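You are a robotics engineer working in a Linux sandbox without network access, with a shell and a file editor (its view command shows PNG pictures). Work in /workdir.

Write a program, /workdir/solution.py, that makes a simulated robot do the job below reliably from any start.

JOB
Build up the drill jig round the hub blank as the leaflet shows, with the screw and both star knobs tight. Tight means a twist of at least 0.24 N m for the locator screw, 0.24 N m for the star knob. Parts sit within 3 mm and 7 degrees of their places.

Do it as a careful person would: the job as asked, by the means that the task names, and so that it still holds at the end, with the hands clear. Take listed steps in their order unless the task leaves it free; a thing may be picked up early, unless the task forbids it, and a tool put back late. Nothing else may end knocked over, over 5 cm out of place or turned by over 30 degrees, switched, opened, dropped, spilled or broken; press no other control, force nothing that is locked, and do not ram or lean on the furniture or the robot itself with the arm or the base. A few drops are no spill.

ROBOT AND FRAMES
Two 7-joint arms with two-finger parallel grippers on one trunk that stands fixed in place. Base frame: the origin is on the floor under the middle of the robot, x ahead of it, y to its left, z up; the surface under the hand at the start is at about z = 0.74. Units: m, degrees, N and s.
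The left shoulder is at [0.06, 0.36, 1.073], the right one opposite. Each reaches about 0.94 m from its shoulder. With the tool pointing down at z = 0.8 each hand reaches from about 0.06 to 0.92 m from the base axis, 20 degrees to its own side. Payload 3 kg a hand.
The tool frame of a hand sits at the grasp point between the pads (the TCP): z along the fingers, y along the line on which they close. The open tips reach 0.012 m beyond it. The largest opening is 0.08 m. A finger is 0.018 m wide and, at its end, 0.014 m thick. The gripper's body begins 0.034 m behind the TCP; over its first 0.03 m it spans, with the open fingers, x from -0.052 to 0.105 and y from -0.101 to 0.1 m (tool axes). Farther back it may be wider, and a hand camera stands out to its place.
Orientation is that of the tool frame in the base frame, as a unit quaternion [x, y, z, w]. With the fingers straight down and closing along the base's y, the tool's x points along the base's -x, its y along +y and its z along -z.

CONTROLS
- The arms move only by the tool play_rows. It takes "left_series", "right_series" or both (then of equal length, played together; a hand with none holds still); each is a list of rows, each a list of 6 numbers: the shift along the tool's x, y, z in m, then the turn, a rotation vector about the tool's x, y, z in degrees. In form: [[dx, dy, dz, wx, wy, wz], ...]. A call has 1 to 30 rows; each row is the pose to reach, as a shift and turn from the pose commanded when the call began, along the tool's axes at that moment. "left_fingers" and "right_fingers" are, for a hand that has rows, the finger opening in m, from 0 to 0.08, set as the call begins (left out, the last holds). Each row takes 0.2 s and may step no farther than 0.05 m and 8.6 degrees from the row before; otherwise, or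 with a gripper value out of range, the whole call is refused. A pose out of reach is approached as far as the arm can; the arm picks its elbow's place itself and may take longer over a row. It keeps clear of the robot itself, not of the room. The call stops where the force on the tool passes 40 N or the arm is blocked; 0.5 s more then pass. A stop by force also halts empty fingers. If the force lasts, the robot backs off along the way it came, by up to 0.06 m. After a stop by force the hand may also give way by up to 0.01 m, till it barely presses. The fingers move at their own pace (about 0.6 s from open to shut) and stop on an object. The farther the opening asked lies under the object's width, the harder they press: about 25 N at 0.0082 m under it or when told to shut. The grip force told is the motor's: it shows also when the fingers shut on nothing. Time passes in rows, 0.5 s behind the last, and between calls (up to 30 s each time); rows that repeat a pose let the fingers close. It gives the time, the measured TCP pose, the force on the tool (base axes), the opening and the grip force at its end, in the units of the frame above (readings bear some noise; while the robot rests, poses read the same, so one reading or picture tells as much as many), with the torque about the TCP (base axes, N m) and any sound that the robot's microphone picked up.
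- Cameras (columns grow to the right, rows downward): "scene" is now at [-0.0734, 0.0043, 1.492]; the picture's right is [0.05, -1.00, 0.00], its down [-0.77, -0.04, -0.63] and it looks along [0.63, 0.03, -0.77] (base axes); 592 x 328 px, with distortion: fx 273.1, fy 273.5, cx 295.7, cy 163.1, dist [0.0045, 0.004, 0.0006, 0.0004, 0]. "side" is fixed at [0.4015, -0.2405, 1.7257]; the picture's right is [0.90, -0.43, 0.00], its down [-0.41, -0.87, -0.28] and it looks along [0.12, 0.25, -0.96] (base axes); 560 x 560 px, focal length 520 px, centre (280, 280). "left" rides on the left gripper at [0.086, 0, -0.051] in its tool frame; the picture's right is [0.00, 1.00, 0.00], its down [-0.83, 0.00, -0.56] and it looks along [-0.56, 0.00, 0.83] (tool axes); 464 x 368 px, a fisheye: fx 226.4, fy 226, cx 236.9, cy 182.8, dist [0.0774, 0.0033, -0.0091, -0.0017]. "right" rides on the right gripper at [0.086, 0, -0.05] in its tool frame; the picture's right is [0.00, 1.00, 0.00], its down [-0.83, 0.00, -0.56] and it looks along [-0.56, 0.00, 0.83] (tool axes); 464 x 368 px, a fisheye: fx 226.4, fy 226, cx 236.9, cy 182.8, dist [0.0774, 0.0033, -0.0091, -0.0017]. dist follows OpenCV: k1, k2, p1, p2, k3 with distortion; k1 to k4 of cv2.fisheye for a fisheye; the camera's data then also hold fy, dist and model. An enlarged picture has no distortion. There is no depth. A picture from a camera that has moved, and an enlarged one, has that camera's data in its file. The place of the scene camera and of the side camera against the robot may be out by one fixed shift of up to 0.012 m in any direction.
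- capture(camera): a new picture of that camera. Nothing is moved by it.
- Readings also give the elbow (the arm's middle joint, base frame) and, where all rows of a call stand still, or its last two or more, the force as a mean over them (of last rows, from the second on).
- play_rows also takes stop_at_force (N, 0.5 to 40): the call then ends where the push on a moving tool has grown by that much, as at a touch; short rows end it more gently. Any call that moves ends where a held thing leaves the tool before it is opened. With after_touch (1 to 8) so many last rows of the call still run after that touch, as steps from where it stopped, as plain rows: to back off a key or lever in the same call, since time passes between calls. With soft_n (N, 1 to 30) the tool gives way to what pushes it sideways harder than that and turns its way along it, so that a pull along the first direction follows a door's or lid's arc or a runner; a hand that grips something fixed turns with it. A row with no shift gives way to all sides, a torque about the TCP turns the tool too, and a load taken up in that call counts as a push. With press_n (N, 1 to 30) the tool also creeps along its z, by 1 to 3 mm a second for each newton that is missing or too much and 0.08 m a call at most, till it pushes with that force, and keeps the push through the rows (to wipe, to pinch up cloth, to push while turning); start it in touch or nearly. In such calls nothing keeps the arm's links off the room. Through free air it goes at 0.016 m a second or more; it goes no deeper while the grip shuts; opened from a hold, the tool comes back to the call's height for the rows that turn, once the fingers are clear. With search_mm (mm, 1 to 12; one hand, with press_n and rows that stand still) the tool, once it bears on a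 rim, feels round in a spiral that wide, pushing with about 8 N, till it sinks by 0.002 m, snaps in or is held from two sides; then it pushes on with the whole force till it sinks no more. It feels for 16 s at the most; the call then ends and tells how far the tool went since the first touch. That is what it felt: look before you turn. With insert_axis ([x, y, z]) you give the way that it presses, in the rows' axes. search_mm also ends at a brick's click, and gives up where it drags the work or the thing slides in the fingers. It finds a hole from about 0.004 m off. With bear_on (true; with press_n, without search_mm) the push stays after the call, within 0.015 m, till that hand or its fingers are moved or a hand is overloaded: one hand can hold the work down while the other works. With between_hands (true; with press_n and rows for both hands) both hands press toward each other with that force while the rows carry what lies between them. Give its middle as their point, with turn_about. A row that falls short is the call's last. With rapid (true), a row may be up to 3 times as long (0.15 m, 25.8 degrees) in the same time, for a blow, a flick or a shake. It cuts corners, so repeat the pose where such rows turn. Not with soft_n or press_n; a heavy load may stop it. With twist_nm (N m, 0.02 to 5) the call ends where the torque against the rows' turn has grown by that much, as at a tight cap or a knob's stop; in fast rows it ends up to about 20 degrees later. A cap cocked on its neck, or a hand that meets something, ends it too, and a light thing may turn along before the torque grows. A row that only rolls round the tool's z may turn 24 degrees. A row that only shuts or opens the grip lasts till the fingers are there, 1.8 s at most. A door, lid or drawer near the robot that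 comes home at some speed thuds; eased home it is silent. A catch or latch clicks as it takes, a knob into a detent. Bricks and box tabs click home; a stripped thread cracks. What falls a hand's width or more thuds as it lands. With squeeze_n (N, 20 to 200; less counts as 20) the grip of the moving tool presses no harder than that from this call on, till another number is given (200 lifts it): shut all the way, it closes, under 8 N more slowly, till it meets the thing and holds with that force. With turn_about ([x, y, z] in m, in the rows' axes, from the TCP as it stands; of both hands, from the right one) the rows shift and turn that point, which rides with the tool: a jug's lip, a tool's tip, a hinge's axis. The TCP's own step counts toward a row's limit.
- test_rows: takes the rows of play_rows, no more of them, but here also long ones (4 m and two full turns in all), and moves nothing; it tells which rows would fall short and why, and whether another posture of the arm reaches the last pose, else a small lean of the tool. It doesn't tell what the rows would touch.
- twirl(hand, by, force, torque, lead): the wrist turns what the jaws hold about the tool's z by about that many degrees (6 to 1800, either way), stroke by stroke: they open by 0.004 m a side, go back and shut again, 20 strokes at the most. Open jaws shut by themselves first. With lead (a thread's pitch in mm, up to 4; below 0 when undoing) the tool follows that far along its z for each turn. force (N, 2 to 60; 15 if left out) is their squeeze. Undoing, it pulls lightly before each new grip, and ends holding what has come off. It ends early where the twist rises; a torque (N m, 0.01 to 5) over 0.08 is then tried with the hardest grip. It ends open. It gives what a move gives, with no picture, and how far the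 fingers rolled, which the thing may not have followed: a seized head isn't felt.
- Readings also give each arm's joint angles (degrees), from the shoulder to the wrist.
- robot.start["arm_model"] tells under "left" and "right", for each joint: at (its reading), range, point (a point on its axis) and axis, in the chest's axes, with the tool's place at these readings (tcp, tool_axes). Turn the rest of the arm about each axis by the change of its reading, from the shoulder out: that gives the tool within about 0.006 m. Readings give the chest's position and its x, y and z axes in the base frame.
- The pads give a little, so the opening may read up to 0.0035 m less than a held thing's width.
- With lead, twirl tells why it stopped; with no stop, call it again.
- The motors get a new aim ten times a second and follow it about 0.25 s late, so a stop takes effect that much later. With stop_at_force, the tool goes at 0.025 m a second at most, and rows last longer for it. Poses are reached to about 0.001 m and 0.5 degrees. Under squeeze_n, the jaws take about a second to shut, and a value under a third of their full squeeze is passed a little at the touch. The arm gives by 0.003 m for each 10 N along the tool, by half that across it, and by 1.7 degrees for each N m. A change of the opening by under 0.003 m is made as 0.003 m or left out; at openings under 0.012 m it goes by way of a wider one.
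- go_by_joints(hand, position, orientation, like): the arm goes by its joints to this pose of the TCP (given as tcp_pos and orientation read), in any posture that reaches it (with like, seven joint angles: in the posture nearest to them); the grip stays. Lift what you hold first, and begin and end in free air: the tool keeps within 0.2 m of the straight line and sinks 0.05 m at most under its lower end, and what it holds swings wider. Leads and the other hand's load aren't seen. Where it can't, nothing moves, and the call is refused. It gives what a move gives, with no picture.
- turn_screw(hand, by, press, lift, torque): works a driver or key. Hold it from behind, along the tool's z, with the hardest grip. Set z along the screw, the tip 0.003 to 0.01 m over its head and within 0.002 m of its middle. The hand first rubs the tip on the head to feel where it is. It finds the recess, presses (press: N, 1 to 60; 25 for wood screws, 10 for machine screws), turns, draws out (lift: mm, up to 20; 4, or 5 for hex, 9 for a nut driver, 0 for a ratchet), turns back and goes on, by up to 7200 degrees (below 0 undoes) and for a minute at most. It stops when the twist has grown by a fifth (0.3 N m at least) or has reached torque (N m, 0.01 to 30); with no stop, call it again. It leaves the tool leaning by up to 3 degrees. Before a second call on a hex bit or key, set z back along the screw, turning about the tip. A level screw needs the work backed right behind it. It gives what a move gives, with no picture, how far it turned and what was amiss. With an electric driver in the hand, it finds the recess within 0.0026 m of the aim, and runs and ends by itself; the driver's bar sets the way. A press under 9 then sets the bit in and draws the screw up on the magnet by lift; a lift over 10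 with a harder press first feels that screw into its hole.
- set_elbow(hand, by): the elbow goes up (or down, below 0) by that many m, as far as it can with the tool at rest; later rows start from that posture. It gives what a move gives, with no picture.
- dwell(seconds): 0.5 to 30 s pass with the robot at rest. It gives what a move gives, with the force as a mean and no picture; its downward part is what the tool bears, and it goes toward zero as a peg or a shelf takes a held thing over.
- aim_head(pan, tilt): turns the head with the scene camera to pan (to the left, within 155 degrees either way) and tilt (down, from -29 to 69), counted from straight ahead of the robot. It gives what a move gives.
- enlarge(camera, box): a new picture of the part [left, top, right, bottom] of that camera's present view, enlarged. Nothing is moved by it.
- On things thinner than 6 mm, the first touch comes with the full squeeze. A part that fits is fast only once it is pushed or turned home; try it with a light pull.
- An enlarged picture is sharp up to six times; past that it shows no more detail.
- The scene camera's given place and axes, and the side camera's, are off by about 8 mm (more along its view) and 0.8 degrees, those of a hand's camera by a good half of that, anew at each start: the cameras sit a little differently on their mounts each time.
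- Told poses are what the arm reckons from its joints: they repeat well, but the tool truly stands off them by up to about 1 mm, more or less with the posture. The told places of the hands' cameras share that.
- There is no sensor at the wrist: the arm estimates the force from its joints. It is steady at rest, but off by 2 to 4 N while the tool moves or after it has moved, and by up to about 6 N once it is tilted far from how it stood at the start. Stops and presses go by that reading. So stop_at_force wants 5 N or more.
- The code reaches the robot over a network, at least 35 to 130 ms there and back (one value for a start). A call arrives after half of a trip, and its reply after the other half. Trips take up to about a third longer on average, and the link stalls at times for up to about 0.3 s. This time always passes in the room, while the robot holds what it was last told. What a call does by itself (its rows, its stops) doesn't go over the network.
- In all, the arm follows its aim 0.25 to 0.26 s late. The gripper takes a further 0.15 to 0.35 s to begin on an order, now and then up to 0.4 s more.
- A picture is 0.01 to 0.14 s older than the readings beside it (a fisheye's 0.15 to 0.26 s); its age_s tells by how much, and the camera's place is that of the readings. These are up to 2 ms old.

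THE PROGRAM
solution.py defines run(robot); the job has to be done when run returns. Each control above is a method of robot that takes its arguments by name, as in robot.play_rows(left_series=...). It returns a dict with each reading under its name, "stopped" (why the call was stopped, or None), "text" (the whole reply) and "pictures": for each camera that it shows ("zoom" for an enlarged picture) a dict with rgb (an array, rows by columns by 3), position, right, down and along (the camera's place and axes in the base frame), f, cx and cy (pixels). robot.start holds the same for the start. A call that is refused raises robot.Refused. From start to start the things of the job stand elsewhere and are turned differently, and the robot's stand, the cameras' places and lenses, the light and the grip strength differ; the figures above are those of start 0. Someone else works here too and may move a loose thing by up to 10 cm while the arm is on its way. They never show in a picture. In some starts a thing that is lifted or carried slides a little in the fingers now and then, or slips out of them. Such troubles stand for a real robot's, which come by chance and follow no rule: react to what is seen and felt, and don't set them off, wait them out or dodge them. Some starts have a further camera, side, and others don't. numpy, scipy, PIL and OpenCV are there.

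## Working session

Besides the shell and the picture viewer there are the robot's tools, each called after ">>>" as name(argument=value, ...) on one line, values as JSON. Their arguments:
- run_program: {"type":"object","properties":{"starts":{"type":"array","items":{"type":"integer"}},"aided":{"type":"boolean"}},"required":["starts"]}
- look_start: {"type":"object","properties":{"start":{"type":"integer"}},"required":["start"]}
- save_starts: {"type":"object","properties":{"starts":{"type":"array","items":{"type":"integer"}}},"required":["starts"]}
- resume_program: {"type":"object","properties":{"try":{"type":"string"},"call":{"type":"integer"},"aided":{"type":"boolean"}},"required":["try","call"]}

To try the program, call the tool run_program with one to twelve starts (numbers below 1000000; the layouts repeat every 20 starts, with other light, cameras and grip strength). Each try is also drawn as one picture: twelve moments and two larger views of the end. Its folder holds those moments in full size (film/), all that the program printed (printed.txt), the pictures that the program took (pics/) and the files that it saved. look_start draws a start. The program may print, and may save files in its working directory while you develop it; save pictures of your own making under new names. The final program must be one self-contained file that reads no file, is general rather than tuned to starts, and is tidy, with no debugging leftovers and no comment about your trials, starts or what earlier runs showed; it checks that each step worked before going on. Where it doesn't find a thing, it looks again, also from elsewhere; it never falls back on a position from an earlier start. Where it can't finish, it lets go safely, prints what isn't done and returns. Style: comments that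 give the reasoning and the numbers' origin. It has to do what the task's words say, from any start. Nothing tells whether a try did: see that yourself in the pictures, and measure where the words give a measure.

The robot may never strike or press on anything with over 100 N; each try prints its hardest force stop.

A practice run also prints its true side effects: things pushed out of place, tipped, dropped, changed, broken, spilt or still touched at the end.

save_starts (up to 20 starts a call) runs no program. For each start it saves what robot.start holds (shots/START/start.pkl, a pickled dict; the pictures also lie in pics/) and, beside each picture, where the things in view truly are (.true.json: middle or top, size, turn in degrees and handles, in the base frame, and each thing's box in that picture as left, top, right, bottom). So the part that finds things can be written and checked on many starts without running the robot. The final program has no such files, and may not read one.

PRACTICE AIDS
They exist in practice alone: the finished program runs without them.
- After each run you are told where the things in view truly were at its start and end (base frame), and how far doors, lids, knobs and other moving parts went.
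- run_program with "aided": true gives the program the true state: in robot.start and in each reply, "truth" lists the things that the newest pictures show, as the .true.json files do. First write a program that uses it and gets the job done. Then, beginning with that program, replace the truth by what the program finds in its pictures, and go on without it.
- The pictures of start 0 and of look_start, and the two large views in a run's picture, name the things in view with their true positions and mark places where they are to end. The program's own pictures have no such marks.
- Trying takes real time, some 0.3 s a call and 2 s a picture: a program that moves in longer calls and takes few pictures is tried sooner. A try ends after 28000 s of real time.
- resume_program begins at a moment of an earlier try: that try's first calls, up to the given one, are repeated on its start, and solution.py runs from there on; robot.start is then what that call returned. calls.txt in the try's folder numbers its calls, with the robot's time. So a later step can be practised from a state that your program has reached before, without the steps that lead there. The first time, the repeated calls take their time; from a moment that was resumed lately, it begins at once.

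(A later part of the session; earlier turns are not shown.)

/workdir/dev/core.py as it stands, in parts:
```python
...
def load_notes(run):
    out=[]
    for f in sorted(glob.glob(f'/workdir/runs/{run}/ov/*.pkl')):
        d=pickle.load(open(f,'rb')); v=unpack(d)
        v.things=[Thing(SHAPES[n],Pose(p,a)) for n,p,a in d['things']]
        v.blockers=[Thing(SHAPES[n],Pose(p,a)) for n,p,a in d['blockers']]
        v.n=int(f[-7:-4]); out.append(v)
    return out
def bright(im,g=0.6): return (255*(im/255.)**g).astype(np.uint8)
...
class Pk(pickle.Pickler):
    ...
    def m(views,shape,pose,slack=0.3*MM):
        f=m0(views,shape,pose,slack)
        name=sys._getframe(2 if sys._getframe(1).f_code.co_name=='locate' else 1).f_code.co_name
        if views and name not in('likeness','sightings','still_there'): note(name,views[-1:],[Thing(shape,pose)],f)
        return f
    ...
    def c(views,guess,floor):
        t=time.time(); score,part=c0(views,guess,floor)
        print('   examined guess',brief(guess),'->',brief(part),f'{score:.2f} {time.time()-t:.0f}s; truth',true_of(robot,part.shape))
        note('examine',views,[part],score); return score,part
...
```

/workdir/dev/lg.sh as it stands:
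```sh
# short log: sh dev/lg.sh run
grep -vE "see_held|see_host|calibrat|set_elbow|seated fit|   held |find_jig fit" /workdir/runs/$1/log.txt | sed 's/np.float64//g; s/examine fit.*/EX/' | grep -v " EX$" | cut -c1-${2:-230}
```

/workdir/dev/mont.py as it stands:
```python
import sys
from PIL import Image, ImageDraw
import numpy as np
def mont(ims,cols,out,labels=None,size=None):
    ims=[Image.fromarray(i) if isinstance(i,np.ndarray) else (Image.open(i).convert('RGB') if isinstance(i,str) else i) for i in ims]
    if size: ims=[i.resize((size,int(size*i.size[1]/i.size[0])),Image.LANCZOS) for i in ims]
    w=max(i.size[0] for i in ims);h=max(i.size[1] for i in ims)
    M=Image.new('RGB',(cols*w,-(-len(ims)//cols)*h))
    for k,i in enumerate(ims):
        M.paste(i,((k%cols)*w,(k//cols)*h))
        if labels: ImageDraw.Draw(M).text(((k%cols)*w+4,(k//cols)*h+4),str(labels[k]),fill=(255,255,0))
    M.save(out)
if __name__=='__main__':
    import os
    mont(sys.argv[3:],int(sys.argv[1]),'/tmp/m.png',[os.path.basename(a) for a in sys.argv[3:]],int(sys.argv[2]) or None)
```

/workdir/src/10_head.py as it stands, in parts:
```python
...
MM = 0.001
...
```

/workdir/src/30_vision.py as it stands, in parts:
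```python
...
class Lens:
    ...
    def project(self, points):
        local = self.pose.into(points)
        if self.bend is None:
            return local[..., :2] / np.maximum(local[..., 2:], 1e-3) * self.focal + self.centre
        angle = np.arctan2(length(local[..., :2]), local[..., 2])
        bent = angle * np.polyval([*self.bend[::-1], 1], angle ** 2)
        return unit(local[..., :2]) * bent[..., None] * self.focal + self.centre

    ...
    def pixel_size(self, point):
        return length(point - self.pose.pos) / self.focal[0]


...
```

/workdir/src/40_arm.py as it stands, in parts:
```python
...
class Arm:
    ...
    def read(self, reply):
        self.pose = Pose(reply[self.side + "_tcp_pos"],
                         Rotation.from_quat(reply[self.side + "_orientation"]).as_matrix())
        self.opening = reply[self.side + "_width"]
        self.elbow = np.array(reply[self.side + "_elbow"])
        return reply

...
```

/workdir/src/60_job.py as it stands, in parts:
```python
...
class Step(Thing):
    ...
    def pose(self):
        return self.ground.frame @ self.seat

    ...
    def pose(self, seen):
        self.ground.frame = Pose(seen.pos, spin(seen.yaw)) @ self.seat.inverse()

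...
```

```bash
cd /workdir && diff <(cat dev/src_019/50_bench.py) src/50_bench.py | head -220; cat dev/ed.py
```

```text
58,65c58,59
<     def rest(self):
<         """That of its shape's resting poses which comes nearest."""
<         return min(self.shape.rests, key=lambda rest: abs(rest.tilt - self.pose.tilt))
< 
<     @property
<     def foot(self):
<         """The point of the floor under its painted patch."""
<         return self.pose.out(UP * self.shape.blob_height) - self.rest.out(UP * self.shape.blob_height)
---
>     def upright(self):
>         return self.pose.tilt < 1
68c62
<         return self.pose.out(self.shape.back() if self.pose.lying else self.shape.skin())
---
>         return self.pose.out(self.shape.skin)
70,73c64,66
<     def gap_to(self, point, floor=0):
<         """How far the point is, seen from above, from what of the thing rises over a level."""
<         skin = self.skin()
<         return length((skin - point)[skin[:, 2] > floor + 3 * MM, :2]).min(initial=1.0)
---
>     def gap_to(self, point):
>         """How far the point is from it, seen from above."""
>         return length((self.skin() - point)[:, :2]).min()
76,79c69,77
< def nearest_views(views, pose, shape):
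<     """Up to four views of the place, all by one arm: the two arms disagree by up to 3 mm."""
<     views = [view for view in views if view.shows(pose.out([UP * shape.height / 2, UP * shape.height])).all()]
<     views.sort(key=lambda view: view.pixel_size(pose.pos))
---
> def in_stretch(places, base):
>     """Whether places belong to this job's stretch of the bench, not to a neighbour's."""
>     offsets = (places - base)[..., :2]
>     return ((offsets > (-0.35, -0.48)) & (offsets < (0.27, 0.4))).all(-1)
> 
> 
> def nearest_views(views, points):
>     """Up to four views of the points, all by one arm: the two arms disagree by up to 3 mm."""
>     views = sorted((view for view in views if view.shows(points).all()), key=lambda view: view.pixel_size(points[0]))
83,103c81,110
< def sightings(views, shape, rest, floor, wanted):
<     """Where the shape seems to rest in this way on a floor (level, paint, thing or None), as (score, Thing)."""
<     height, ground, owner = floor
<     if owner and ground == shape.paint:  # steel on steel makes no patch, so every place is tried
<         places = owner.pose.out(grid(steps(0.06, 20 * MM), steps(0.08, 20 * MM), [0]))
<     else:
<         places = blobs(views, shape.paint, height + rest.out(UP * shape.blob_height)[2],
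<                        0.8 * shape.radius, 4.5 * shape.radius)
<     around = ring(max(shape.radius, shape.blob_height * rest.lying) + 8 * MM, 0)[0]
<     for place in places:
<         place = np.r_[place[:2], height]
<         part = Thing(shape, rest.moved(place))
<         seeing = nearest_views(views, part.pose, shape)
<         if not seeing or not wanted(place) or owner and owner.gap_to(place) > 5 * MM:
<             continue
<         # The leaflet's drawings look like parts, but they have no such floor round them.
<         if paint_share(seeing, ground, place + around) > 0.15:
<             part.pose = locate(seeing, shape, part.pose, 12 * MM, deviations(5 * MM, 2 * MM, 0.01, 10),
<                                shape.looks(rest))[0]
<             colour = min(paint_share(seeing, shape.paint, part.skin(), shape) / 0.6, 1)
<             yield match(seeing, shape, part.pose, 0.7 * MM) * colour, part
---
> def likeness(views, part):
>     """How well a part matches the views, in its edges and its paint."""
>     colour = min(paint_share(views, part.shape.paint, part.skin(), part.shape) / 0.6, 1)
>     return match(views, *part, 0.7 * MM) * colour
> 
> 
> def best_fit(views, shape, poses):
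>     """The pose that matches the views best, as (likeness, Thing)."""
>     return max(((likeness(views, Thing(shape, pose)), Thing(shape, pose)) for pose in poses), key=lambda fit: fit[0])
> 
> 
> def still_there(views, part):
>     seeing = nearest_views(views, part.middle[None])
>     if not seeing:
>         return False
>     pose = locate(seeing, *part, 4 * MM, deviations(2 * MM, 2 * MM, 0.01, 2))[0]
>     return likeness(seeing, Thing(part.shape, pose)) > 0.35
> 
> 
> def sightings(views, shape, wanted):
>     """Where the shape seems to stand upright, as (likeness, Thing)."""
>     for floor, ground in ((TABLE, "bench"), (TABLE + 5 * MM, "wood")):  # in the tray's holes, or on card
>         for place in blobs(views, shape.paint, floor + shape.heart[2], 0.8 * shape.radius, 4.5 * shape.radius):
>             pose = Pose(place - shape.heart)
>             seeing = nearest_views(views, pose.out([UP * shape.height / 2, UP * shape.height]))
>             # The leaflet's drawings look like parts, but they have no such floor round them.
>             around = pose.out(ring(shape.radius + 8 * MM, 0)[0])
>             if seeing and wanted(pose.pos) and paint_share(seeing, ground, around) > 0.15:
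>                 pose = locate(seeing, shape, pose, 12 * MM, deviations(5 * MM, 2 * MM, 0.01, 10), shape.search_yaws)[0]
>                 yield likeness(seeing, Thing(shape, pose)), Thing(shape, pose)
107c114
<     """Finds the missing shapes: the best sightings that no other thing explains."""
---
>     """Finds those of the missing shapes that stand upright: the best sightings that no other thing explains."""
109c116
<         return inside(place) and all(thing.gap_to(place, place[2]) > 6 * MM for thing in [*known, *found])
---
>         return inside(place) and all(thing.gap_to(place) > 6 * MM for thing in [*known, *found])
112,125c119,125
<     # Large things go first, since their bores and knobs look like small parts.
<     for large in (True, False):
<         options, low = [], [(TABLE, "bench", None), (TABLE + 5 * MM, "wood", None)]  # in the tray's holes, or on card
<         raised = [(TABLE + TRAY, "wood", None)] + [(thing.pose.pos[2] + thing.shape.deck, thing.shape.paint, thing)
<                                                    for thing in [*known, *found] if thing.shape.deck]
<         # What does not plainly stand on the bench may have fallen over, or onto something.
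<         for rests, floors, least in ((slice(1), low, 0.5), (slice(1, None), low, 0.5), (slice(None), raised, 0.3)):
<             for shape in dict.fromkeys(shape for shape in missing if (shape.radius > 30 * MM) == large):
<                 for rest, floor in itertools.product(shape.rests[rests], floors):
<                     options += sightings(views, shape, rest, floor, vacant)
<             for score, thing in sorted(options, key=lambda option: -option[0]):
<                 if score > least and thing.shape in missing and vacant(thing.foot):
<                     found.append(thing)
<                     missing.remove(thing.shape)
---
>     for large in (True, False):  # large things go first, since their bores and knobs look like small parts
>         options = [option for shape in dict.fromkeys(missing) if (shape.radius > 30 * MM) == large
>                    for option in sightings(views, shape, vacant)]
>         for score, thing in sorted(options, key=lambda option: -option[0]):
>             if score > 0.5 and thing.shape in missing and vacant(thing.pose.pos):
>                 found.append(thing)
>                 missing.remove(thing.shape)
128a129,174
> def likely_places(views, shape, bench, known):
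>     """Where a fallen thing's heart may be: close over the known things, where many views show its paint."""
>     places = np.stack([bench.area.points(TABLE + height) for height in np.arange(4, 120, 4) * MM])
>     votes = looks = 0
>     for view in views:
>         pixels = view.project(places)
>         votes = votes + sample(painted(view.colours, shape.paint).astype(np.float32), pixels)[..., 0]
>         looks = looks + view.inside(pixels)
>     cells, relief = shape.radius / bench.area.cell, bench.relief(known)
>     share = ndimage.gaussian_filter(votes / np.maximum(looks, 2), (0, cells / 2.5, cells / 2.5))
>     ceiling = ndimage.maximum_filter(relief * bench.own, int(2 * cells)) + max(shape.heart[2] + 6 * MM, shape.radius)
>     share *= bench.own & (relief - 6 * MM < places[..., 2]) & (places[..., 2] < ceiling)
>     # By itself a thing makes a peak in the share; on something of its own paint it makes none.
>     return places[(share > 0.6) | (share > 0.3) & (share > 0.85 * ndimage.maximum_filter(share, int(cells) + 2))]
> 
> 
> def guesses(views, shape, places, hint):
>     """Poses of a thing that may lie anyhow: good matches from the hint outwards, then the best of the rest."""
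>     doubtful = []
>     while len(places):
>         nearest = places[length((places - hint)[:, :2]).argmin()]
>         near = length((places - nearest)[:, :2]) < 30 * MM + shape.radius
>         clump, places = places[near][::max(int(shape.radius / (12 * MM)), 1)], places[~near]
>         seeing = nearest_views(views, clump.mean(0, keepdims=True))
>         if len(seeing) > 1:
>             score, part = best_fit(seeing, shape, tumble(seeing, shape, clump, max(shape.radius / 16, 2 * MM)))
>             if score > 0.5:
>                 yield part
>             elif score > 0.2:
>                 doubtful.append((score, part))
>     yield from (part for _, part in sorted(doubtful, key=lambda fit: -fit[0]))
> 
> 
> def close_fit(views, guess, floor):
>     """How a guessed thing really lies, from close views of it, as (likeness, Thing)."""
>     shape, around = guess.shape, grid(*[steps(6 * MM, 3 * MM)] * 3)
>     as_guessed = search(views, shape, [guess.pose], around / 2, 1.5 * MM)
>     poses = [refine(views, shape, as_guessed, deviations(3 * MM, 3 * MM, 3, 6)),
>              *tumble(views, shape, guess.pose.out(shape.heart) + around, 1.5 * MM)]
>     score, part = best_fit(views, shape, poses)
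>     if part.pose.tilt < 4:  # nothing on the bench is thin enough to tilt it by so little
>         part.pose = refine(views, shape, Pose(part.pose.pos, spin(part.pose.yaw)), deviations(2 * MM, 2 * MM, 0.01, 2))
>     part.pose = part.pose.raised(max(floor - part.skin()[:, 2].min(), 0))
>     return score, part
> 
> 
149d194
<         self.own, self.bare = ~floor & ~(taken & beside), ~taken & ~floor & ~beside
158c203,205
<         self.tops = area.points(TABLE + heights)[heights > 0]
---
>         self.own = in_stretch(area.points(TABLE), middle) & ~floor & ~leaflets & ~(taken & beside)
>         self.bare = ~taken & ~floor & ~beside
>         self.heights, self.tops = heights, area.points(TABLE + heights)[heights > 0]
161c208,215
<         return self.own[self.area.cells(place[None])].any()
---
>         return self.own[self.area.cells(place)]
> 
>     def relief(self, things):
>         """The level of what is uppermost in each cell."""
>         levels = TABLE + self.heights
>         for skin in (thing.skin() for thing in things):
>             np.maximum.at(levels, self.area.cells(skin), skin[:, 2])
>         return levels
import sys,re; sys.path.insert(0,'/workdir/dev')
from sub import sub
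def between(P,a,b,new):
    s=open(P).read(); i=s.index(a); j=s.index(b,i) if b else len(s); open(P,'w').write(s[:i]+new+s[j:])
H,S,V,A,B,J=['/workdir/src/'+n for n in('10_head.py','20_shapes.py','30_vision.py','40_arm.py','50_bench.py','60_job.py')]
```

```bash
cd /workdir && sh dev/lg.sh 021_start602 200 | sed -n '165,330p'
```

```text
   identified 0 of 0 []
   take right ('rest butt', 0.567, -0.142, 0.75, 14) hand [-11.  -9.   0. 169.] tool [ 0.  0. 23.] holdtilt 180 width 18.0 handicap 0.0
   [281] close_in fit 0.49 [([0.5711, -0.1459, 0.7403], (0.0))]
   [282] close_in fit 0.44 [([0.5712, -0.1453, 0.7403], (-0.8))]
   [283] close_in fit 0.36 [([0.5719, -0.1455, 0.7397], (-0.5))]
   seized [ 0.0854  0.     23.3071] 179.9 0.0164
   search from [ 0.6664 -0.0108  0.7809]
   >> play_rows 1928.1 None | right joints allow a turn about the tool's z of: [50.0, -330.0] / the right tool went since the first touch: [-0.0006, -0.0007, -0.0009]
   search from [ 0.6659 -0.0118  0.78  ]
   >> play_rows 1944.9 None | right joints allow a turn about the tool's z of: [40.0, -330.0] / the right tool went since the first touch: [0.0002, -0.0012, -0.0005]
   down [-0.2774 -1.2689  3.0464] [1. 2. 4.]
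   seated False [-0.1 -0.1 -0. ]
   seated False [ 0.1 -0.1  0. ]
Setback: the rest button is not seen in its seat.
   surveyed 298 lost ('rest butt', 0.665, -0.011, 0.761, 0) real 3419
   identified 0 of 1 []
   examined guess ('rest butt', 0.666, -0.01, 0.761, 0) -> ('rest butt', 0.667, -0.012, 0.766, 66) 0.47 4s; truth [{'centre': [0.72, -0.042, 0.76], 'yaw': -69.0, 'tilt': 0}, {'centre': [0.666, -0.013,
   examined guess ('rest butt', 0.666, -0.013, 0.763, 19) -> ('rest butt', 0.667, -0.012, 0.766, 70) 0.46 4s; truth [{'centre': [0.72, -0.042, 0.76], 'yaw': -69.0, 'tilt': 0}, {'centre': [0.666, -0.01
   examined guess ('rest butt', 0.594, -0.122, 0.747, 22) -> ('rest butt', 0.597, -0.123, 0.751, 18) 0.42 4s; truth [{'centre': [0.72, -0.042, 0.76], 'yaw': -69.0, 'tilt': 0}, {'centre': [0.666, -0.01
   examined guess ('rest butt', 0.785, -0.505, 0.749, 109) -> ('rest butt', 0.781, -0.508, 0.752, 161) 0.03 4s; truth [{'centre': [0.72, -0.042, 0.76], 'yaw': -69.0, 'tilt': 0}, {'centre': [0.666, -0.
   examined guess ('rest butt', 0.781, -0.474, 0.75, 127) -> ('rest butt', 0.779, -0.472, 0.753, 142) 0.01 4s; truth [{'centre': [0.72, -0.042, 0.76], 'yaw': -69.0, 'tilt': 0}, {'centre': [0.666, -0.0
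   examined guess ('rest butt', 0.743, -0.507, 0.746, 73) -> ('rest butt', 0.746, -0.509, 0.753, 140) 0.05 4s; truth [{'centre': [0.72, -0.042, 0.76], 'yaw': -69.0, 'tilt': 0}, {'centre': [0.666, -0.0
   examined guess ('rest butt', 0.778, -0.467, 0.746, 120) -> ('rest butt', 0.782, -0.471, 0.753, 137) 0.01 4s; truth [{'centre': [0.72, -0.042, 0.76], 'yaw': -69.0, 'tilt': 0}, {'centre': [0.666, -0.
   identified 0 of 0 []
   take right ('rest butt', 0.667, -0.012, 0.766, 66) hand [  1. -14.   0.  94.] tool [ 0.  -8.2 23.8] holdtilt 115 width 18.0 handicap 4.1
   [326] close_in fit 0.45 [([0.6681, -0.0185, 0.7626], (6.3))]
   [327] close_in fit 0.48 [([0.6683, -0.018, 0.7631], (6.9))]
   [328] close_in fit 0.59 [([0.6681, -0.0201, 0.7649], (5.3))]
   seized [18.4642  0.     16.9552] 115.0 0.0165
   set down rest button
   examined guess ('rest butt', 0.455, -0.391, 0.749, 65) -> ('rest butt', 0.46, -0.384, 0.751, 34) 0.31 4s; truth [{'centre': [0.72, -0.042, 0.76], 'yaw': -69.0, 'tilt': 0}, {'centre': [0.456, -0.385
Setback: the rest button has not stayed where it was put.
   surveyed 336 lost ('rest butt', 0.455, -0.391, 0.749, 65) real 3769
   identified 0 of 1 []
   examined guess ('rest butt', 0.595, -0.121, 0.751, 169) -> ('rest butt', 0.597, -0.12, 0.751, 23) 0.39 4s; truth [{'centre': [0.72, -0.042, 0.76], 'yaw': -69.0, 'tilt': 0}, {'centre': [0.456, -0.38
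   examined guess ('rest butt', 0.457, -0.382, 0.741, 24) -> ('rest butt', 0.462, -0.381, 0.751, 37) 0.32 4s; truth [{'centre': [0.72, -0.042, 0.76], 'yaw': -69.0, 'tilt': 0}, {'centre': [0.456, -0.38
   examined guess ('rest butt', 0.782, -0.503, 0.752, 114) -> ('rest butt', 0.781, -0.504, 0.752, 162) 0.02 5s; truth [{'centre': [0.72, -0.042, 0.76], 'yaw': -69.0, 'tilt': 0}, {'centre': [0.456, -0.
   examined guess ('rest butt', 0.781, -0.475, 0.751, 133) -> ('rest butt', 0.776, -0.471, 0.755, 149) 0.01 4s; truth [{'centre': [0.72, -0.042, 0.76], 'yaw': -69.0, 'tilt': 0}, {'centre': [0.456, -0.
   examined guess ('rest butt', 0.753, -0.466, 0.782, 44) -> ('rest butt', 0.758, -0.471, 0.79, 144) 0.03 4s; truth [{'centre': [0.72, -0.042, 0.76], 'yaw': -69.0, 'tilt': 0}, {'centre': [0.456, -0.38
   examined guess ('rest butt', 0.739, -0.504, 0.749, 116) -> ('rest butt', 0.747, -0.511, 0.753, 126) 0.04 5s; truth [{'centre': [0.72, -0.042, 0.76], 'yaw': -69.0, 'tilt': 0}, {'centre': [0.456, -0.
   identified 0 of 0 []
   take right ('rest butt', 0.597, -0.12, 0.751, 23) hand [ -4. -14.   0. 117.] tool [ 0.   0.  25.9] holdtilt 150 width 18.0 handicap 3.0
   [360] close_in fit 0.36 [([0.5986, -0.119, 0.742], (-1.0))]
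   [361] close_in fit 0.24 [([0.5985, -0.121, 0.7416], (-0.6))]
Setback: the rest button is not where it was.
   surveyed 362 lost ('rest butt', 0.599, -0.123, 0.751, 23) real 4001
   identified 0 of 1 []
   examined guess ('rest butt', 0.599, -0.119, 0.748, 32) -> ('rest butt', 0.597, -0.123, 0.751, 19) 0.40 4s; truth [{'centre': [0.72, -0.042, 0.76], 'yaw': -69.0, 'tilt': 0}, {'centre': [0.456, -0.38
   examined guess ('rest butt', 0.457, -0.383, 0.741, 17) -> ('rest butt', 0.455, -0.384, 0.751, 34) 0.31 4s; truth [{'centre': [0.72, -0.042, 0.76], 'yaw': -69.0, 'tilt': 0}, {'centre': [0.456, -0.38
   examined guess ('rest butt', 0.784, -0.505, 0.748, 111) -> ('rest butt', 0.787, -0.507, 0.753, 148) 0.03 4s; truth [{'centre': [0.72, -0.042, 0.76], 'yaw': -69.0, 'tilt': 0}, {'centre': [0.456, -0.
   examined guess ('rest butt', 0.784, -0.477, 0.758, 144) -> ('rest butt', 0.779, -0.47, 0.753, 31) 0.00 5s; truth [{'centre': [0.72, -0.042, 0.76], 'yaw': -69.0, 'tilt': 0}, {'centre': [0.456, -0.38
   examined guess ('rest butt', 0.772, -0.459, 0.742, 66) -> ('rest butt', 0.778, -0.466, 0.752, 112) 0.02 4s; truth [{'centre': [0.72, -0.042, 0.76], 'yaw': -69.0, 'tilt': 0}, {'centre': [0.456, -0.3
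   examined guess ('rest butt', 0.733, -0.498, 0.753, 62) -> ('rest butt', 0.734, -0.491, 0.759, 71) 0.01 4s; truth [{'centre': [0.72, -0.042, 0.76], 'yaw': -69.0, 'tilt': 0}, {'centre': [0.456, -0.38
   examined guess ('rest butt', 0.738, -0.508, 0.742, 54) -> ('rest butt', 0.746, -0.51, 0.753, 139) 0.06 4s; truth [{'centre': [0.72, -0.042, 0.76], 'yaw': -69.0, 'tilt': 0}, {'centre': [0.456, -0.38
   identified 0 of 0 []
   take left ('rest butt', 0.597, -0.123, 0.751, 19) hand [  -8.  -11.    0. -150.] tool [ 0.   0.  25.4] holdtilt 160 width 18.0 handicap 2.0
   [390] close_in fit 0.43 [([0.5996, -0.121, 0.7419], (5.3))]
   [391] close_in fit 0.47 [([0.6015, -0.119, 0.7422], (4.3))]
   [392] close_in fit 0.37 [([0.6014, -0.1196, 0.741], (4.2))]
   seized [-8.4492  0.     24.1669] 159.6 0.0155
   >> play_rows 2564.4 stopped in row 3 (left hand): the held thing left the tool; the commanded pose is now the measured one | left joints allow a turn about the tool's z of: [130.0, -260.0] / stoppe
Setback: the left arm was stopped: stopped in row 3 (left hand): the held thing left the tool; the commanded pose is now the measured one.
== leave call 1183 t 2567.9 [  28.   20.   14.  109.   -9.   38. -104.] [-27. -41.   1. 159.   0.  61. -26.]
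== leave call 1185 t 2573.8 [-18. -41.  -7. 159.  -5.  62. -22.] [-27. -41.   1. 159.   0.  61. -26.]
Not done: fit the rest button; fit the rest button; fit the hub blank; fit the spacer sleeve; fit the spacer sleeve; fit the bush plate; fit the star knob; fit the star knob; fit the large drill bush;
```

```bash
cd /workdir && grep -n "examined guess ('rest" runs/021_start602/log.txt | sed 's/np.float64//g' | cut -c1-520 | awk 'NR==1||NR==2||NR==3||NR==8||NR==15||NR==22||NR==23'; ls runs/021_start602/ov | grep -E "examine|seated|close_in" | grep jpg | sed -n '60,200p' | tr '\n' ' '
```

```text
280:   examined guess ('rest butt', 0.598, -0.121, 0.745, 0) -> ('rest butt', 0.599, -0.12, 0.75, 30) 0.39 5s; truth [{'centre': [0.72, -0.042, 0.76], 'yaw': -69.0, 'tilt': 0}, {'centre': [0.481, -0.162, 0.749], 'yaw': 0.0, 'tilt': 0}, {'centre': [0.596, -0.122, 0.748], 'yaw': 171.0, 'tilt': 57}]
285:   examined guess ('rest butt', 0.599, -0.12, 0.735, 5) -> ('rest butt', 0.597, -0.123, 0.75, 15) 0.41 5s; truth [{'centre': [0.72, -0.042, 0.76], 'yaw': -69.0, 'tilt': 0}, {'centre': [0.481, -0.162, 0.749], 'yaw': 0.0, 'tilt': 0}, {'centre': [0.596, -0.122, 0.748], 'yaw': 171.0, 'tilt': 57}]
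290:   examined guess ('rest butt', 0.481, -0.163, 0.75, 3) -> ('rest butt', 0.48, -0.162, 0.75, 0) 0.62 6s; truth [{'centre': [0.72, -0.042, 0.76], 'yaw': -69.0, 'tilt': 0}, {'centre': [0.481, -0.162, 0.749], 'yaw': 0.0, 'tilt': 0}, {'centre': [0.596, -0.122, 0.748], 'yaw': 171.0, 'tilt': 57}]
326:   examined guess ('rest butt', 0.775, -0.471, 0.757, 47) -> ('rest butt', 0.779, -0.473, 0.752, 146) 0.00 5s; truth [{'centre': [0.72, -0.042, 0.76], 'yaw': -69.0, 'tilt': 0}, {'centre': [0.566, -0.145, 0.748], 'yaw': -12.0, 'tilt': 57}, {'centre': [0.596, -0.122, 0.748], 'yaw': 171.0, 'tilt': 57}]
362:   examined guess ('rest butt', 0.732, -0.495, 0.752, 66) -> ('rest butt', 0.732, -0.498, 0.752, 73) 0.01 5s; truth [{'centre': [0.72, -0.042, 0.76], 'yaw': -69.0, 'tilt': 0}, {'centre': [0.566, -0.145, 0.748], 'yaw': -12.0, 'tilt': 57}, {'centre': [0.596, -0.122, 0.748], 'yaw': 171.0, 'tilt': 57}]
406:   examined guess ('rest butt', 0.735, -0.473, 0.758, 128) -> ('rest butt', 0.742, -0.472, 0.75, 32) 0.03 4s; truth [{'centre': [0.72, -0.042, 0.76], 'yaw': -69.0, 'tilt': 0}, {'centre': [0.566, -0.145, 0.748], 'yaw': -12.0, 'tilt': 57}, {'centre': [0.596, -0.122, 0.748], 'yaw': 171.0, 'tilt': 57}]
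419:   examined guess ('rest butt', 0.57, -0.145, 0.741, 22) -> ('rest butt', 0.568, -0.143, 0.75, 19) 0.39 4s; truth [{'centre': [0.72, -0.042, 0.76], 'yaw': -69.0, 'tilt': 0}, {'centre': [0.566, -0.145, 0.748], 'yaw': -12.0, 'tilt': 57}, {'centre': [0.596, -0.122, 0.748], 'yaw': 171.0, 'tilt': 57}]
093_examine.jpg 094_examine.jpg 095_examine.jpg 096_examine.jpg 097_close_in.jpg 098_close_in.jpg 099_close_in.jpg 100_close_in.jpg 101_close_in.jpg 102_close_in.jpg 129_close_in.jpg 130_close_in.jpg 131_close_in.jpg 142_close_in.jpg 143_close_in.jpg 144_close_in.jpg 154_seated.jpg 155_seated.jpg 156_close_in.jpg 157_close_in.jpg 158_close_in.jpg 162_close_in.jpg 163_close_in.jpg 164_close_in.jpg 165_examine.jpg 166_examine.jpg 167_examine.jpg 168_examine.jpg 169_examine.jpg 170_examine.jpg 171_examine.jpg 172_examine.jpg 173_examine.jpg 174_examine.jpg 175_examine.jpg 176_examine.jpg 177_close_in.jpg 178_close_in.jpg 179_examine.jpg 180_examine.jpg 181_examine.jpg 182_examine.jpg 183_examine.jpg 184_examine.jpg 185_examine.jpg 186_examine.jpg 187_examine.jpg 188_examine.jpg 189_examine.jpg 190_examine.jpg 191_examine.jpg 192_examine.jpg 193_examine.jpg 194_examine.jpg 195_examine.jpg 196_examine.jpg 197_examine.jpg 198_examine.jpg 199_examine.jpg 200_examine.jpg 201_examine.jpg 202_examine.jpg 203_examine.jpg 204_examine.jpg 205_examine.jpg 206_examine.jpg 207_examine.jpg 208_examine.jpg 209_examine.jpg 210_examine.jpg 211_examine.jpg 212_examine.jpg 213_examine.jpg 214_examine.jpg 215_examine.jpg 216_examine.jpg 217_examine.jpg 218_examine.jpg 219_examine.jpg 220_examine.jpg 221_examine.jpg 222_examine.jpg 223_examine.jpg 224_examine.jpg 225_examine.jpg 226_examine.jpg 227_close_in.jpg 228_examine.jpg 229_examine.jpg 230_examine.jpg 231_examine.jpg 232_examine.jpg 233_examine.jpg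 234_examine.jpg 235_examine.jpg 236_examine.jpg 237_examine.jpg 238_examine.jpg 239_examine.jpg 240_examine.jpg 241_examine.jpg 242_examine.jpg 243_examine.jpg 244_examine.jpg 245_examine.jpg 246_examine.jpg 247_examine.jpg 248_examine.jpg 249_examine.jpg 250_examine.jpg 251_examine.jpg 252_examine.jpg 253_examine.jpg 254_examine.jpg 255_examine.jpg 256_close_in.jpg 257_examine.jpg 258_examine.jpg 259_examine.jpg 260_examine.jpg 261_examine.jpg 262_examine.jpg 263_examine.jpg 264_examine.jpg 265_examine.jpg 266_examine.jpg 267_examine.jpg 268_examine.jpg 269_examine.jpg 270_examine.jpg 271_examine.jpg 272_examine.jpg 273_examine.jpg 274_examine.jpg 275_examine.jpg 276_examine.jpg 277_examine.jpg 278_examine.jpg 279_examine.jpg 280_examine.jpg 281_close_in.jpg 
```

```bash
cd /workdir && tail -40 runs/021_start602/printed.txt | cut -c1-600; ls runs/021_start602 | head -50
```

```text
Setback: no centre locator has been seen.
Setback: the centre locator is not where it was.
Setback: no hex key has been seen.
Setback: injected drop of the hex key.
Setback: the key's block is not where it was.
Setback: injected drop of the rest button.
Setback: the rest button is not where it was.
Setback: the rest button is not where it was.
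Setback: the rest button is not where it was.
Setback: the rest button is not seen in its seat.
Setback: the rest button has not stayed where it was put.
Setback: the rest button is not where it was.
Setback: the left arm was stopped: stopped in row 3 (left hand): the held thing left the tool; the commanded pose is now the measured one.
Not done: fit the rest button; fit the rest button; fit the hub blank; fit the spacer sleeve; fit the spacer sleeve; fit the bush plate; fit the star knob; fit the star knob; fit the large drill bush; fit the large drill bush; fit the small drill bush; fit the small drill bush.

calls.txt
film
film.png
log.txt
ov
pics
printed.txt
solution.py
state
survey016.job
survey016.pkl
survey030.job
survey030.pkl
survey086.job
survey086.pkl
survey093.job
survey093.pkl
survey165.job
survey165.pkl
survey179.job
survey179.pkl
survey228.job
survey228.pkl
survey257.job
survey257.pkl
survey298.job
survey298.pkl
survey336.job
survey336.pkl
survey362.job
survey362.pkl
```

```bash
cd /workdir && sh dev/lg.sh 021_start602 200 | sed -n '95,135p'; python3 dev/mont.py 4 400 runs/021_start602/ov/16[5-9]_examine.jpg runs/021_start602/ov/17[0-2]_examine.jpg runs/021_start602/ov/27[7-9]_examine.jpg runs/021_start602/ov/280_examine.jpg
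```

```text
   seized [ 0.3113  0.     22.1431] 180.0 0.016
   down [ 0.2669 -0.2954  0.8267] [-0.3 -0.3 -1.7]
   seated True [ 0.4 -0.3  0.4]
== fit rest button call 444 t 1085.4 [-163.   51.  141.  157.  -32.   70.    1.] [ 34.  51. -11.  79.  11.  51.  20.]
   take right ('rest butt', 0.788, -0.024, 0.749, 0) hand [ 5. -9.  0. 30.] tool [ 0.   0.  24.4] holdtilt 170 width 18.0 handicap 1.0
   [156] close_in fit 0.60 [([0.7904, -0.0223, 0.7398], (0.0))]
   [157] close_in fit 0.59 [([0.7912, -0.022, 0.7399], (0.0))]
   [158] close_in fit 0.68 [([0.7903, -0.0232, 0.7414], (0.0))]
   seized [ 4.3547  0.     23.5276] 170.1 0.0162
   set down rest button
   set down at ('rest butt', 0.455, -0.391, 0.75, 0)
   take right ('rest butt', 0.455, -0.391, 0.75, 0) hand [ 0.  0.  0. 40.] tool [ 0.  0. 23.] holdtilt 180 width 18.0 handicap 0.0
   [162] close_in fit 0.73 [([0.4552, -0.3896, 0.7403], (0.0))]
   [163] close_in fit 0.66 [([0.4558, -0.3896, 0.7403], (-0.0))]
   [164] close_in fit 0.76 [([0.4556, -0.3906, 0.7417], (-0.0))]
   seized [ 0.0194  0.     23.287 ] 179.8 0.0158
   INJECTED drop of rest button at [ 0.6129 -0.1069  0.7953] row 14 of 24
   truth [{'name': 'rest button', 'centre': [0.72, -0.042, 0.76], 'size': [0.018, 0.018, 0.019], 'yaw': -69.0, 'tilt': 0, 'foot_top_z': [0.751, 0.77]}, {'name': 'rest button', 'centre': [0.481, -0.162
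Setback: injected drop of the rest button.
   surveyed 165 lost ('rest butt', 0.613, -0.107, 0.841, 0) real 2171
   identified 1 of 1 [('rest butt', 0.598, -0.121, 0.745, 0)]
   examined guess ('rest butt', 0.598, -0.121, 0.745, 0) -> ('rest butt', 0.599, -0.12, 0.75, 30) 0.39 5s; truth [{'centre': [0.72, -0.042, 0.76], 'yaw': -69.0, 'tilt': 0}, {'centre': [0.481, -0.162, 
   examined guess ('rest butt', 0.599, -0.12, 0.735, 5) -> ('rest butt', 0.597, -0.123, 0.75, 15) 0.41 5s; truth [{'centre': [0.72, -0.042, 0.76], 'yaw': -69.0, 'tilt': 0}, {'centre': [0.481, -0.162, 
   examined guess ('rest butt', 0.481, -0.163, 0.75, 3) -> ('rest butt', 0.48, -0.162, 0.75, 0) 0.62 6s; truth [{'centre': [0.72, -0.042, 0.76], 'yaw': -69.0, 'tilt': 0}, {'centre': [0.481, -0.162, 0.
   identified 0 of 0 []
   take left ('rest butt', 0.48, -0.162, 0.752, 0) hand [-15. -13.   0. -50.] tool [ 0.   0.  25.4] holdtilt 160 width 18.0 handicap 2.0
   [177] close_in fit 0.51 [([0.4797, -0.1594, 0.7429], (-0.0))]
   [178] close_in fit 0.05 [([0.4807, -0.1572, 0.7429], (-0.0))]
Setback: the rest button is not where it was.
   surveyed 179 lost ('rest butt', 0.48, -0.159, 0.752, 0) real 2331
   gone ('rest butt', 0.48, -0.162, 0.75, 0)
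   identified 0 of 1 []
   examined guess ('rest butt', 0.569, -0.143, 0.74, 21) -> ('rest butt', 0.567, -0.142, 0.75, 16) 0.40 5s; truth [{'centre': [0.72, -0.042, 0.76], 'yaw': -69.0, 'tilt': 0}, {'centre': [0.566, -0.145,
   examined guess ('rest butt', 0.596, -0.118, 0.74, 6) -> ('rest butt', 0.596, -0.122, 0.75, 16) 0.39 4s; truth [{'centre': [0.72, -0.042, 0.76], 'yaw': -69.0, 'tilt': 0}, {'centre': [0.566, -0.145, 
   examined guess ('rest butt', 0.785, -0.505, 0.75, 109) -> ('rest butt', 0.78, -0.506, 0.751, 169) 0.03 5s; truth [{'centre': [0.72, -0.042, 0.76], 'yaw': -69.0, 'tilt': 0}, {'centre': [0.566, -0.14
   examined guess ('rest butt', 0.739, -0.464, 0.789, 146) -> ('rest butt', 0.746, -0.47, 0.784, 32) 0.01 5s; truth [{'centre': [0.72, -0.042, 0.76], 'yaw': -69.0, 'tilt': 0}, {'centre': [0.566, -0.14
   examined guess ('rest butt', 0.775, -0.471, 0.757, 47) -> ('rest butt', 0.779, -0.473, 0.752, 146) 0.00 5s; truth [{'centre': [0.72, -0.042, 0.76], 'yaw': -69.0, 'tilt': 0}, {'centre': [0.566, -0.1
   examined guess ('rest butt', 0.732, -0.495, 0.752, 66) -> ('rest butt', 0.732, -0.49, 0.76, 74) 0.01 5s; truth [{'centre': [0.72, -0.042, 0.76], 'yaw': -69.0, 'tilt': 0}, {'centre': [0.566, -0.145,
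   identified 0 of 1 []
   examined guess ('rest butt', 0.568, -0.143, 0.746, 25) -> ('rest butt', 0.569, -0.141, 0.75, 37) 0.39 5s; truth [{'centre': [0.72, -0.042, 0.76], 'yaw': -69.0, 'tilt': 0}, {'centre': [0.566, -0.145
   examined guess ('rest butt', 0.596, -0.118, 0.74, 6) -> ('rest butt', 0.597, -0.122, 0.75, 16) 0.40 5s; truth [{'centre': [0.72, -0.042, 0.76], 'yaw': -69.0, 'tilt': 0}, {'centre': [0.566, -0.145, 
```

View /tmp/m.png

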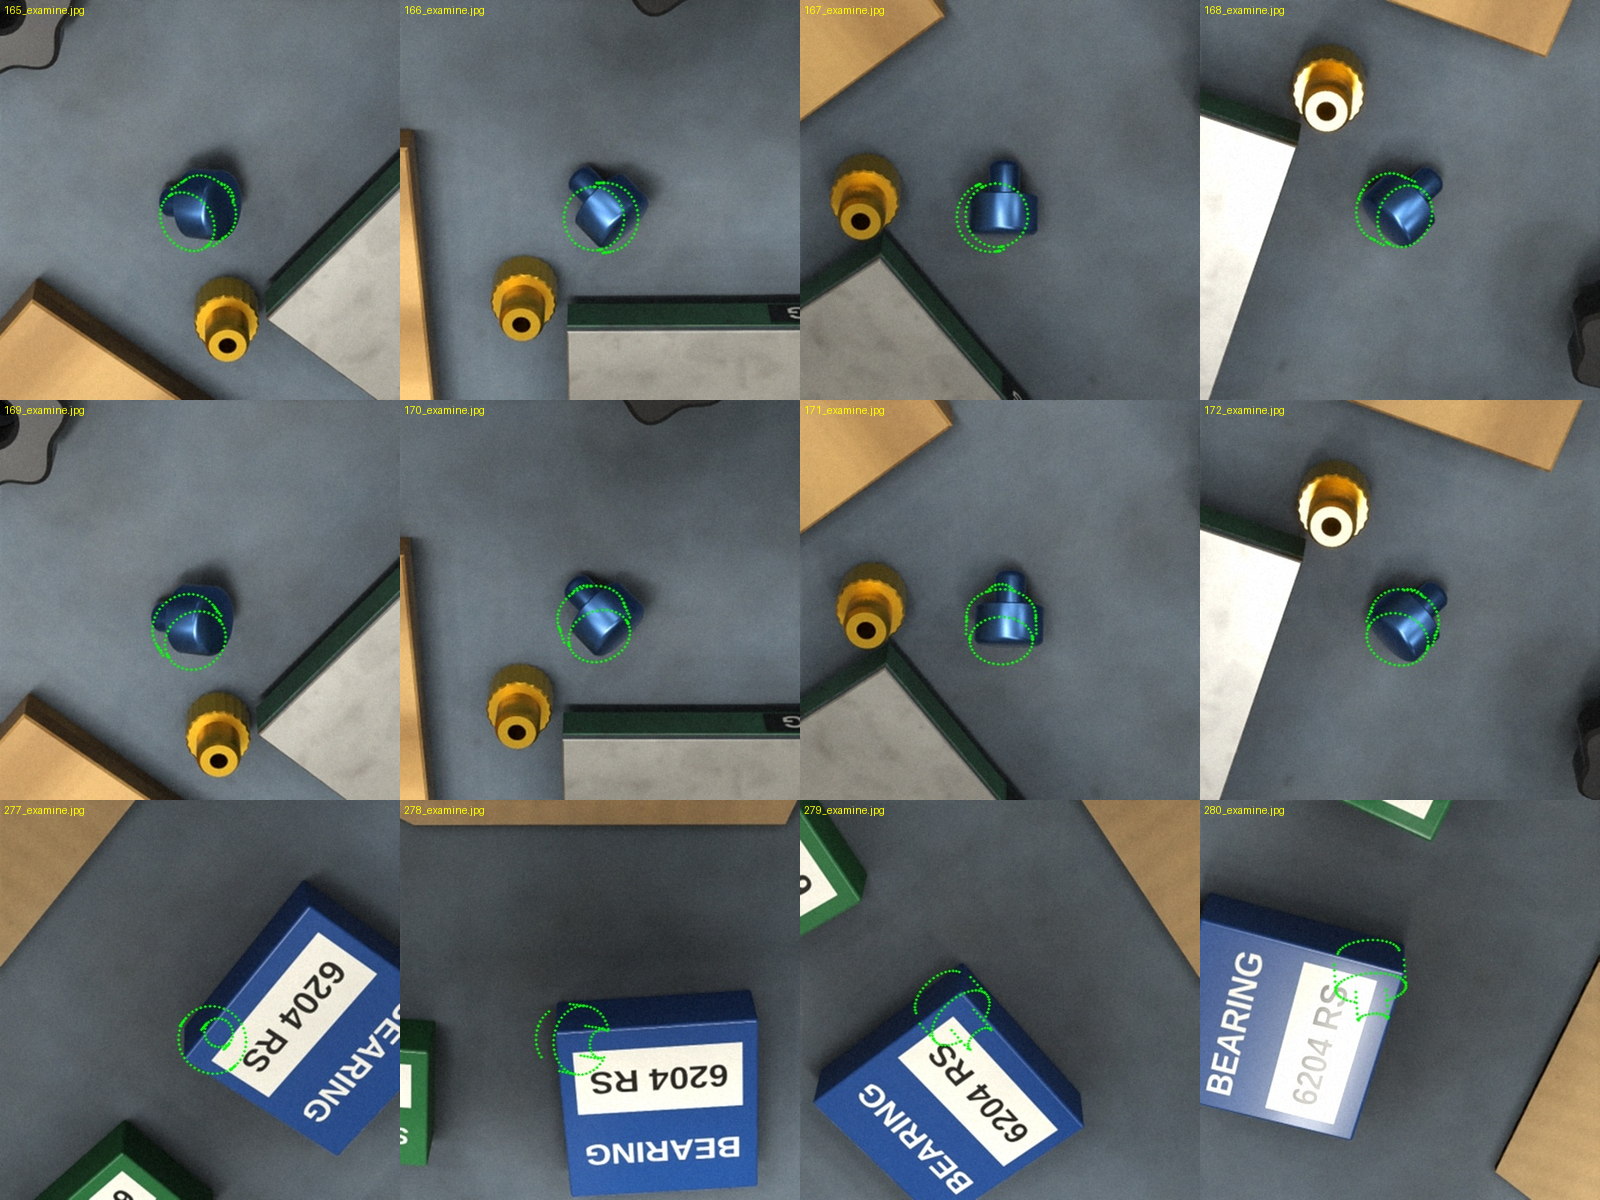

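```bash
cd /workdir && cat > /tmp/a.py <<'EOF'
exec(open('/workdir/dev/core.py').read())
N=load_notes('021_start602')
ims=[]
for n in (165,166,167,168,179,180,181,182):
    v=N[n]; c=v.project(v.things[0].middle).round().astype(int); h=v.size[0]//6
    im=v.rgb[c[1]-h:c[1]+h,c[0]-h:c[0]+h]
    ims.append(cv2.resize(bright(im,0.7),(400,400),interpolation=cv2.INTER_CUBIC))
    print(v.size,v.pixel_size(v.things[0].middle)/MM, v.pose.pos)
cv2.imwrite('/tmp/m.png',np.vstack([np.hstack(ims[:4]),np.hstack(ims[4:])])[...,::-1])
EOF
OMP_NUM_THREADS=1 python3 /tmp/a.py
```

```text
[464 464] 0.22670520703118388 [ 0.5053 -0.0163  1.0391]
[464 464] 0.22718640281496263 [ 0.4577 -0.1248  1.0386]
[464 464] 0.22715309981345827 [ 0.5199 -0.2381  1.0389]
[464 464] 0.22646669298219554 [ 0.6488 -0.2508  1.039 ]
[464 464] 0.22671400859413543 [ 0.4753 -0.0378  1.0391]
[464 464] 0.2268967861321353 [ 0.4288 -0.1466  1.0392]
[464 464] 0.2272260020104133 [ 0.4901 -0.259   1.0391]
[464 464] 0.2268758177861735 [ 0.6198 -0.2724  1.0381]
```

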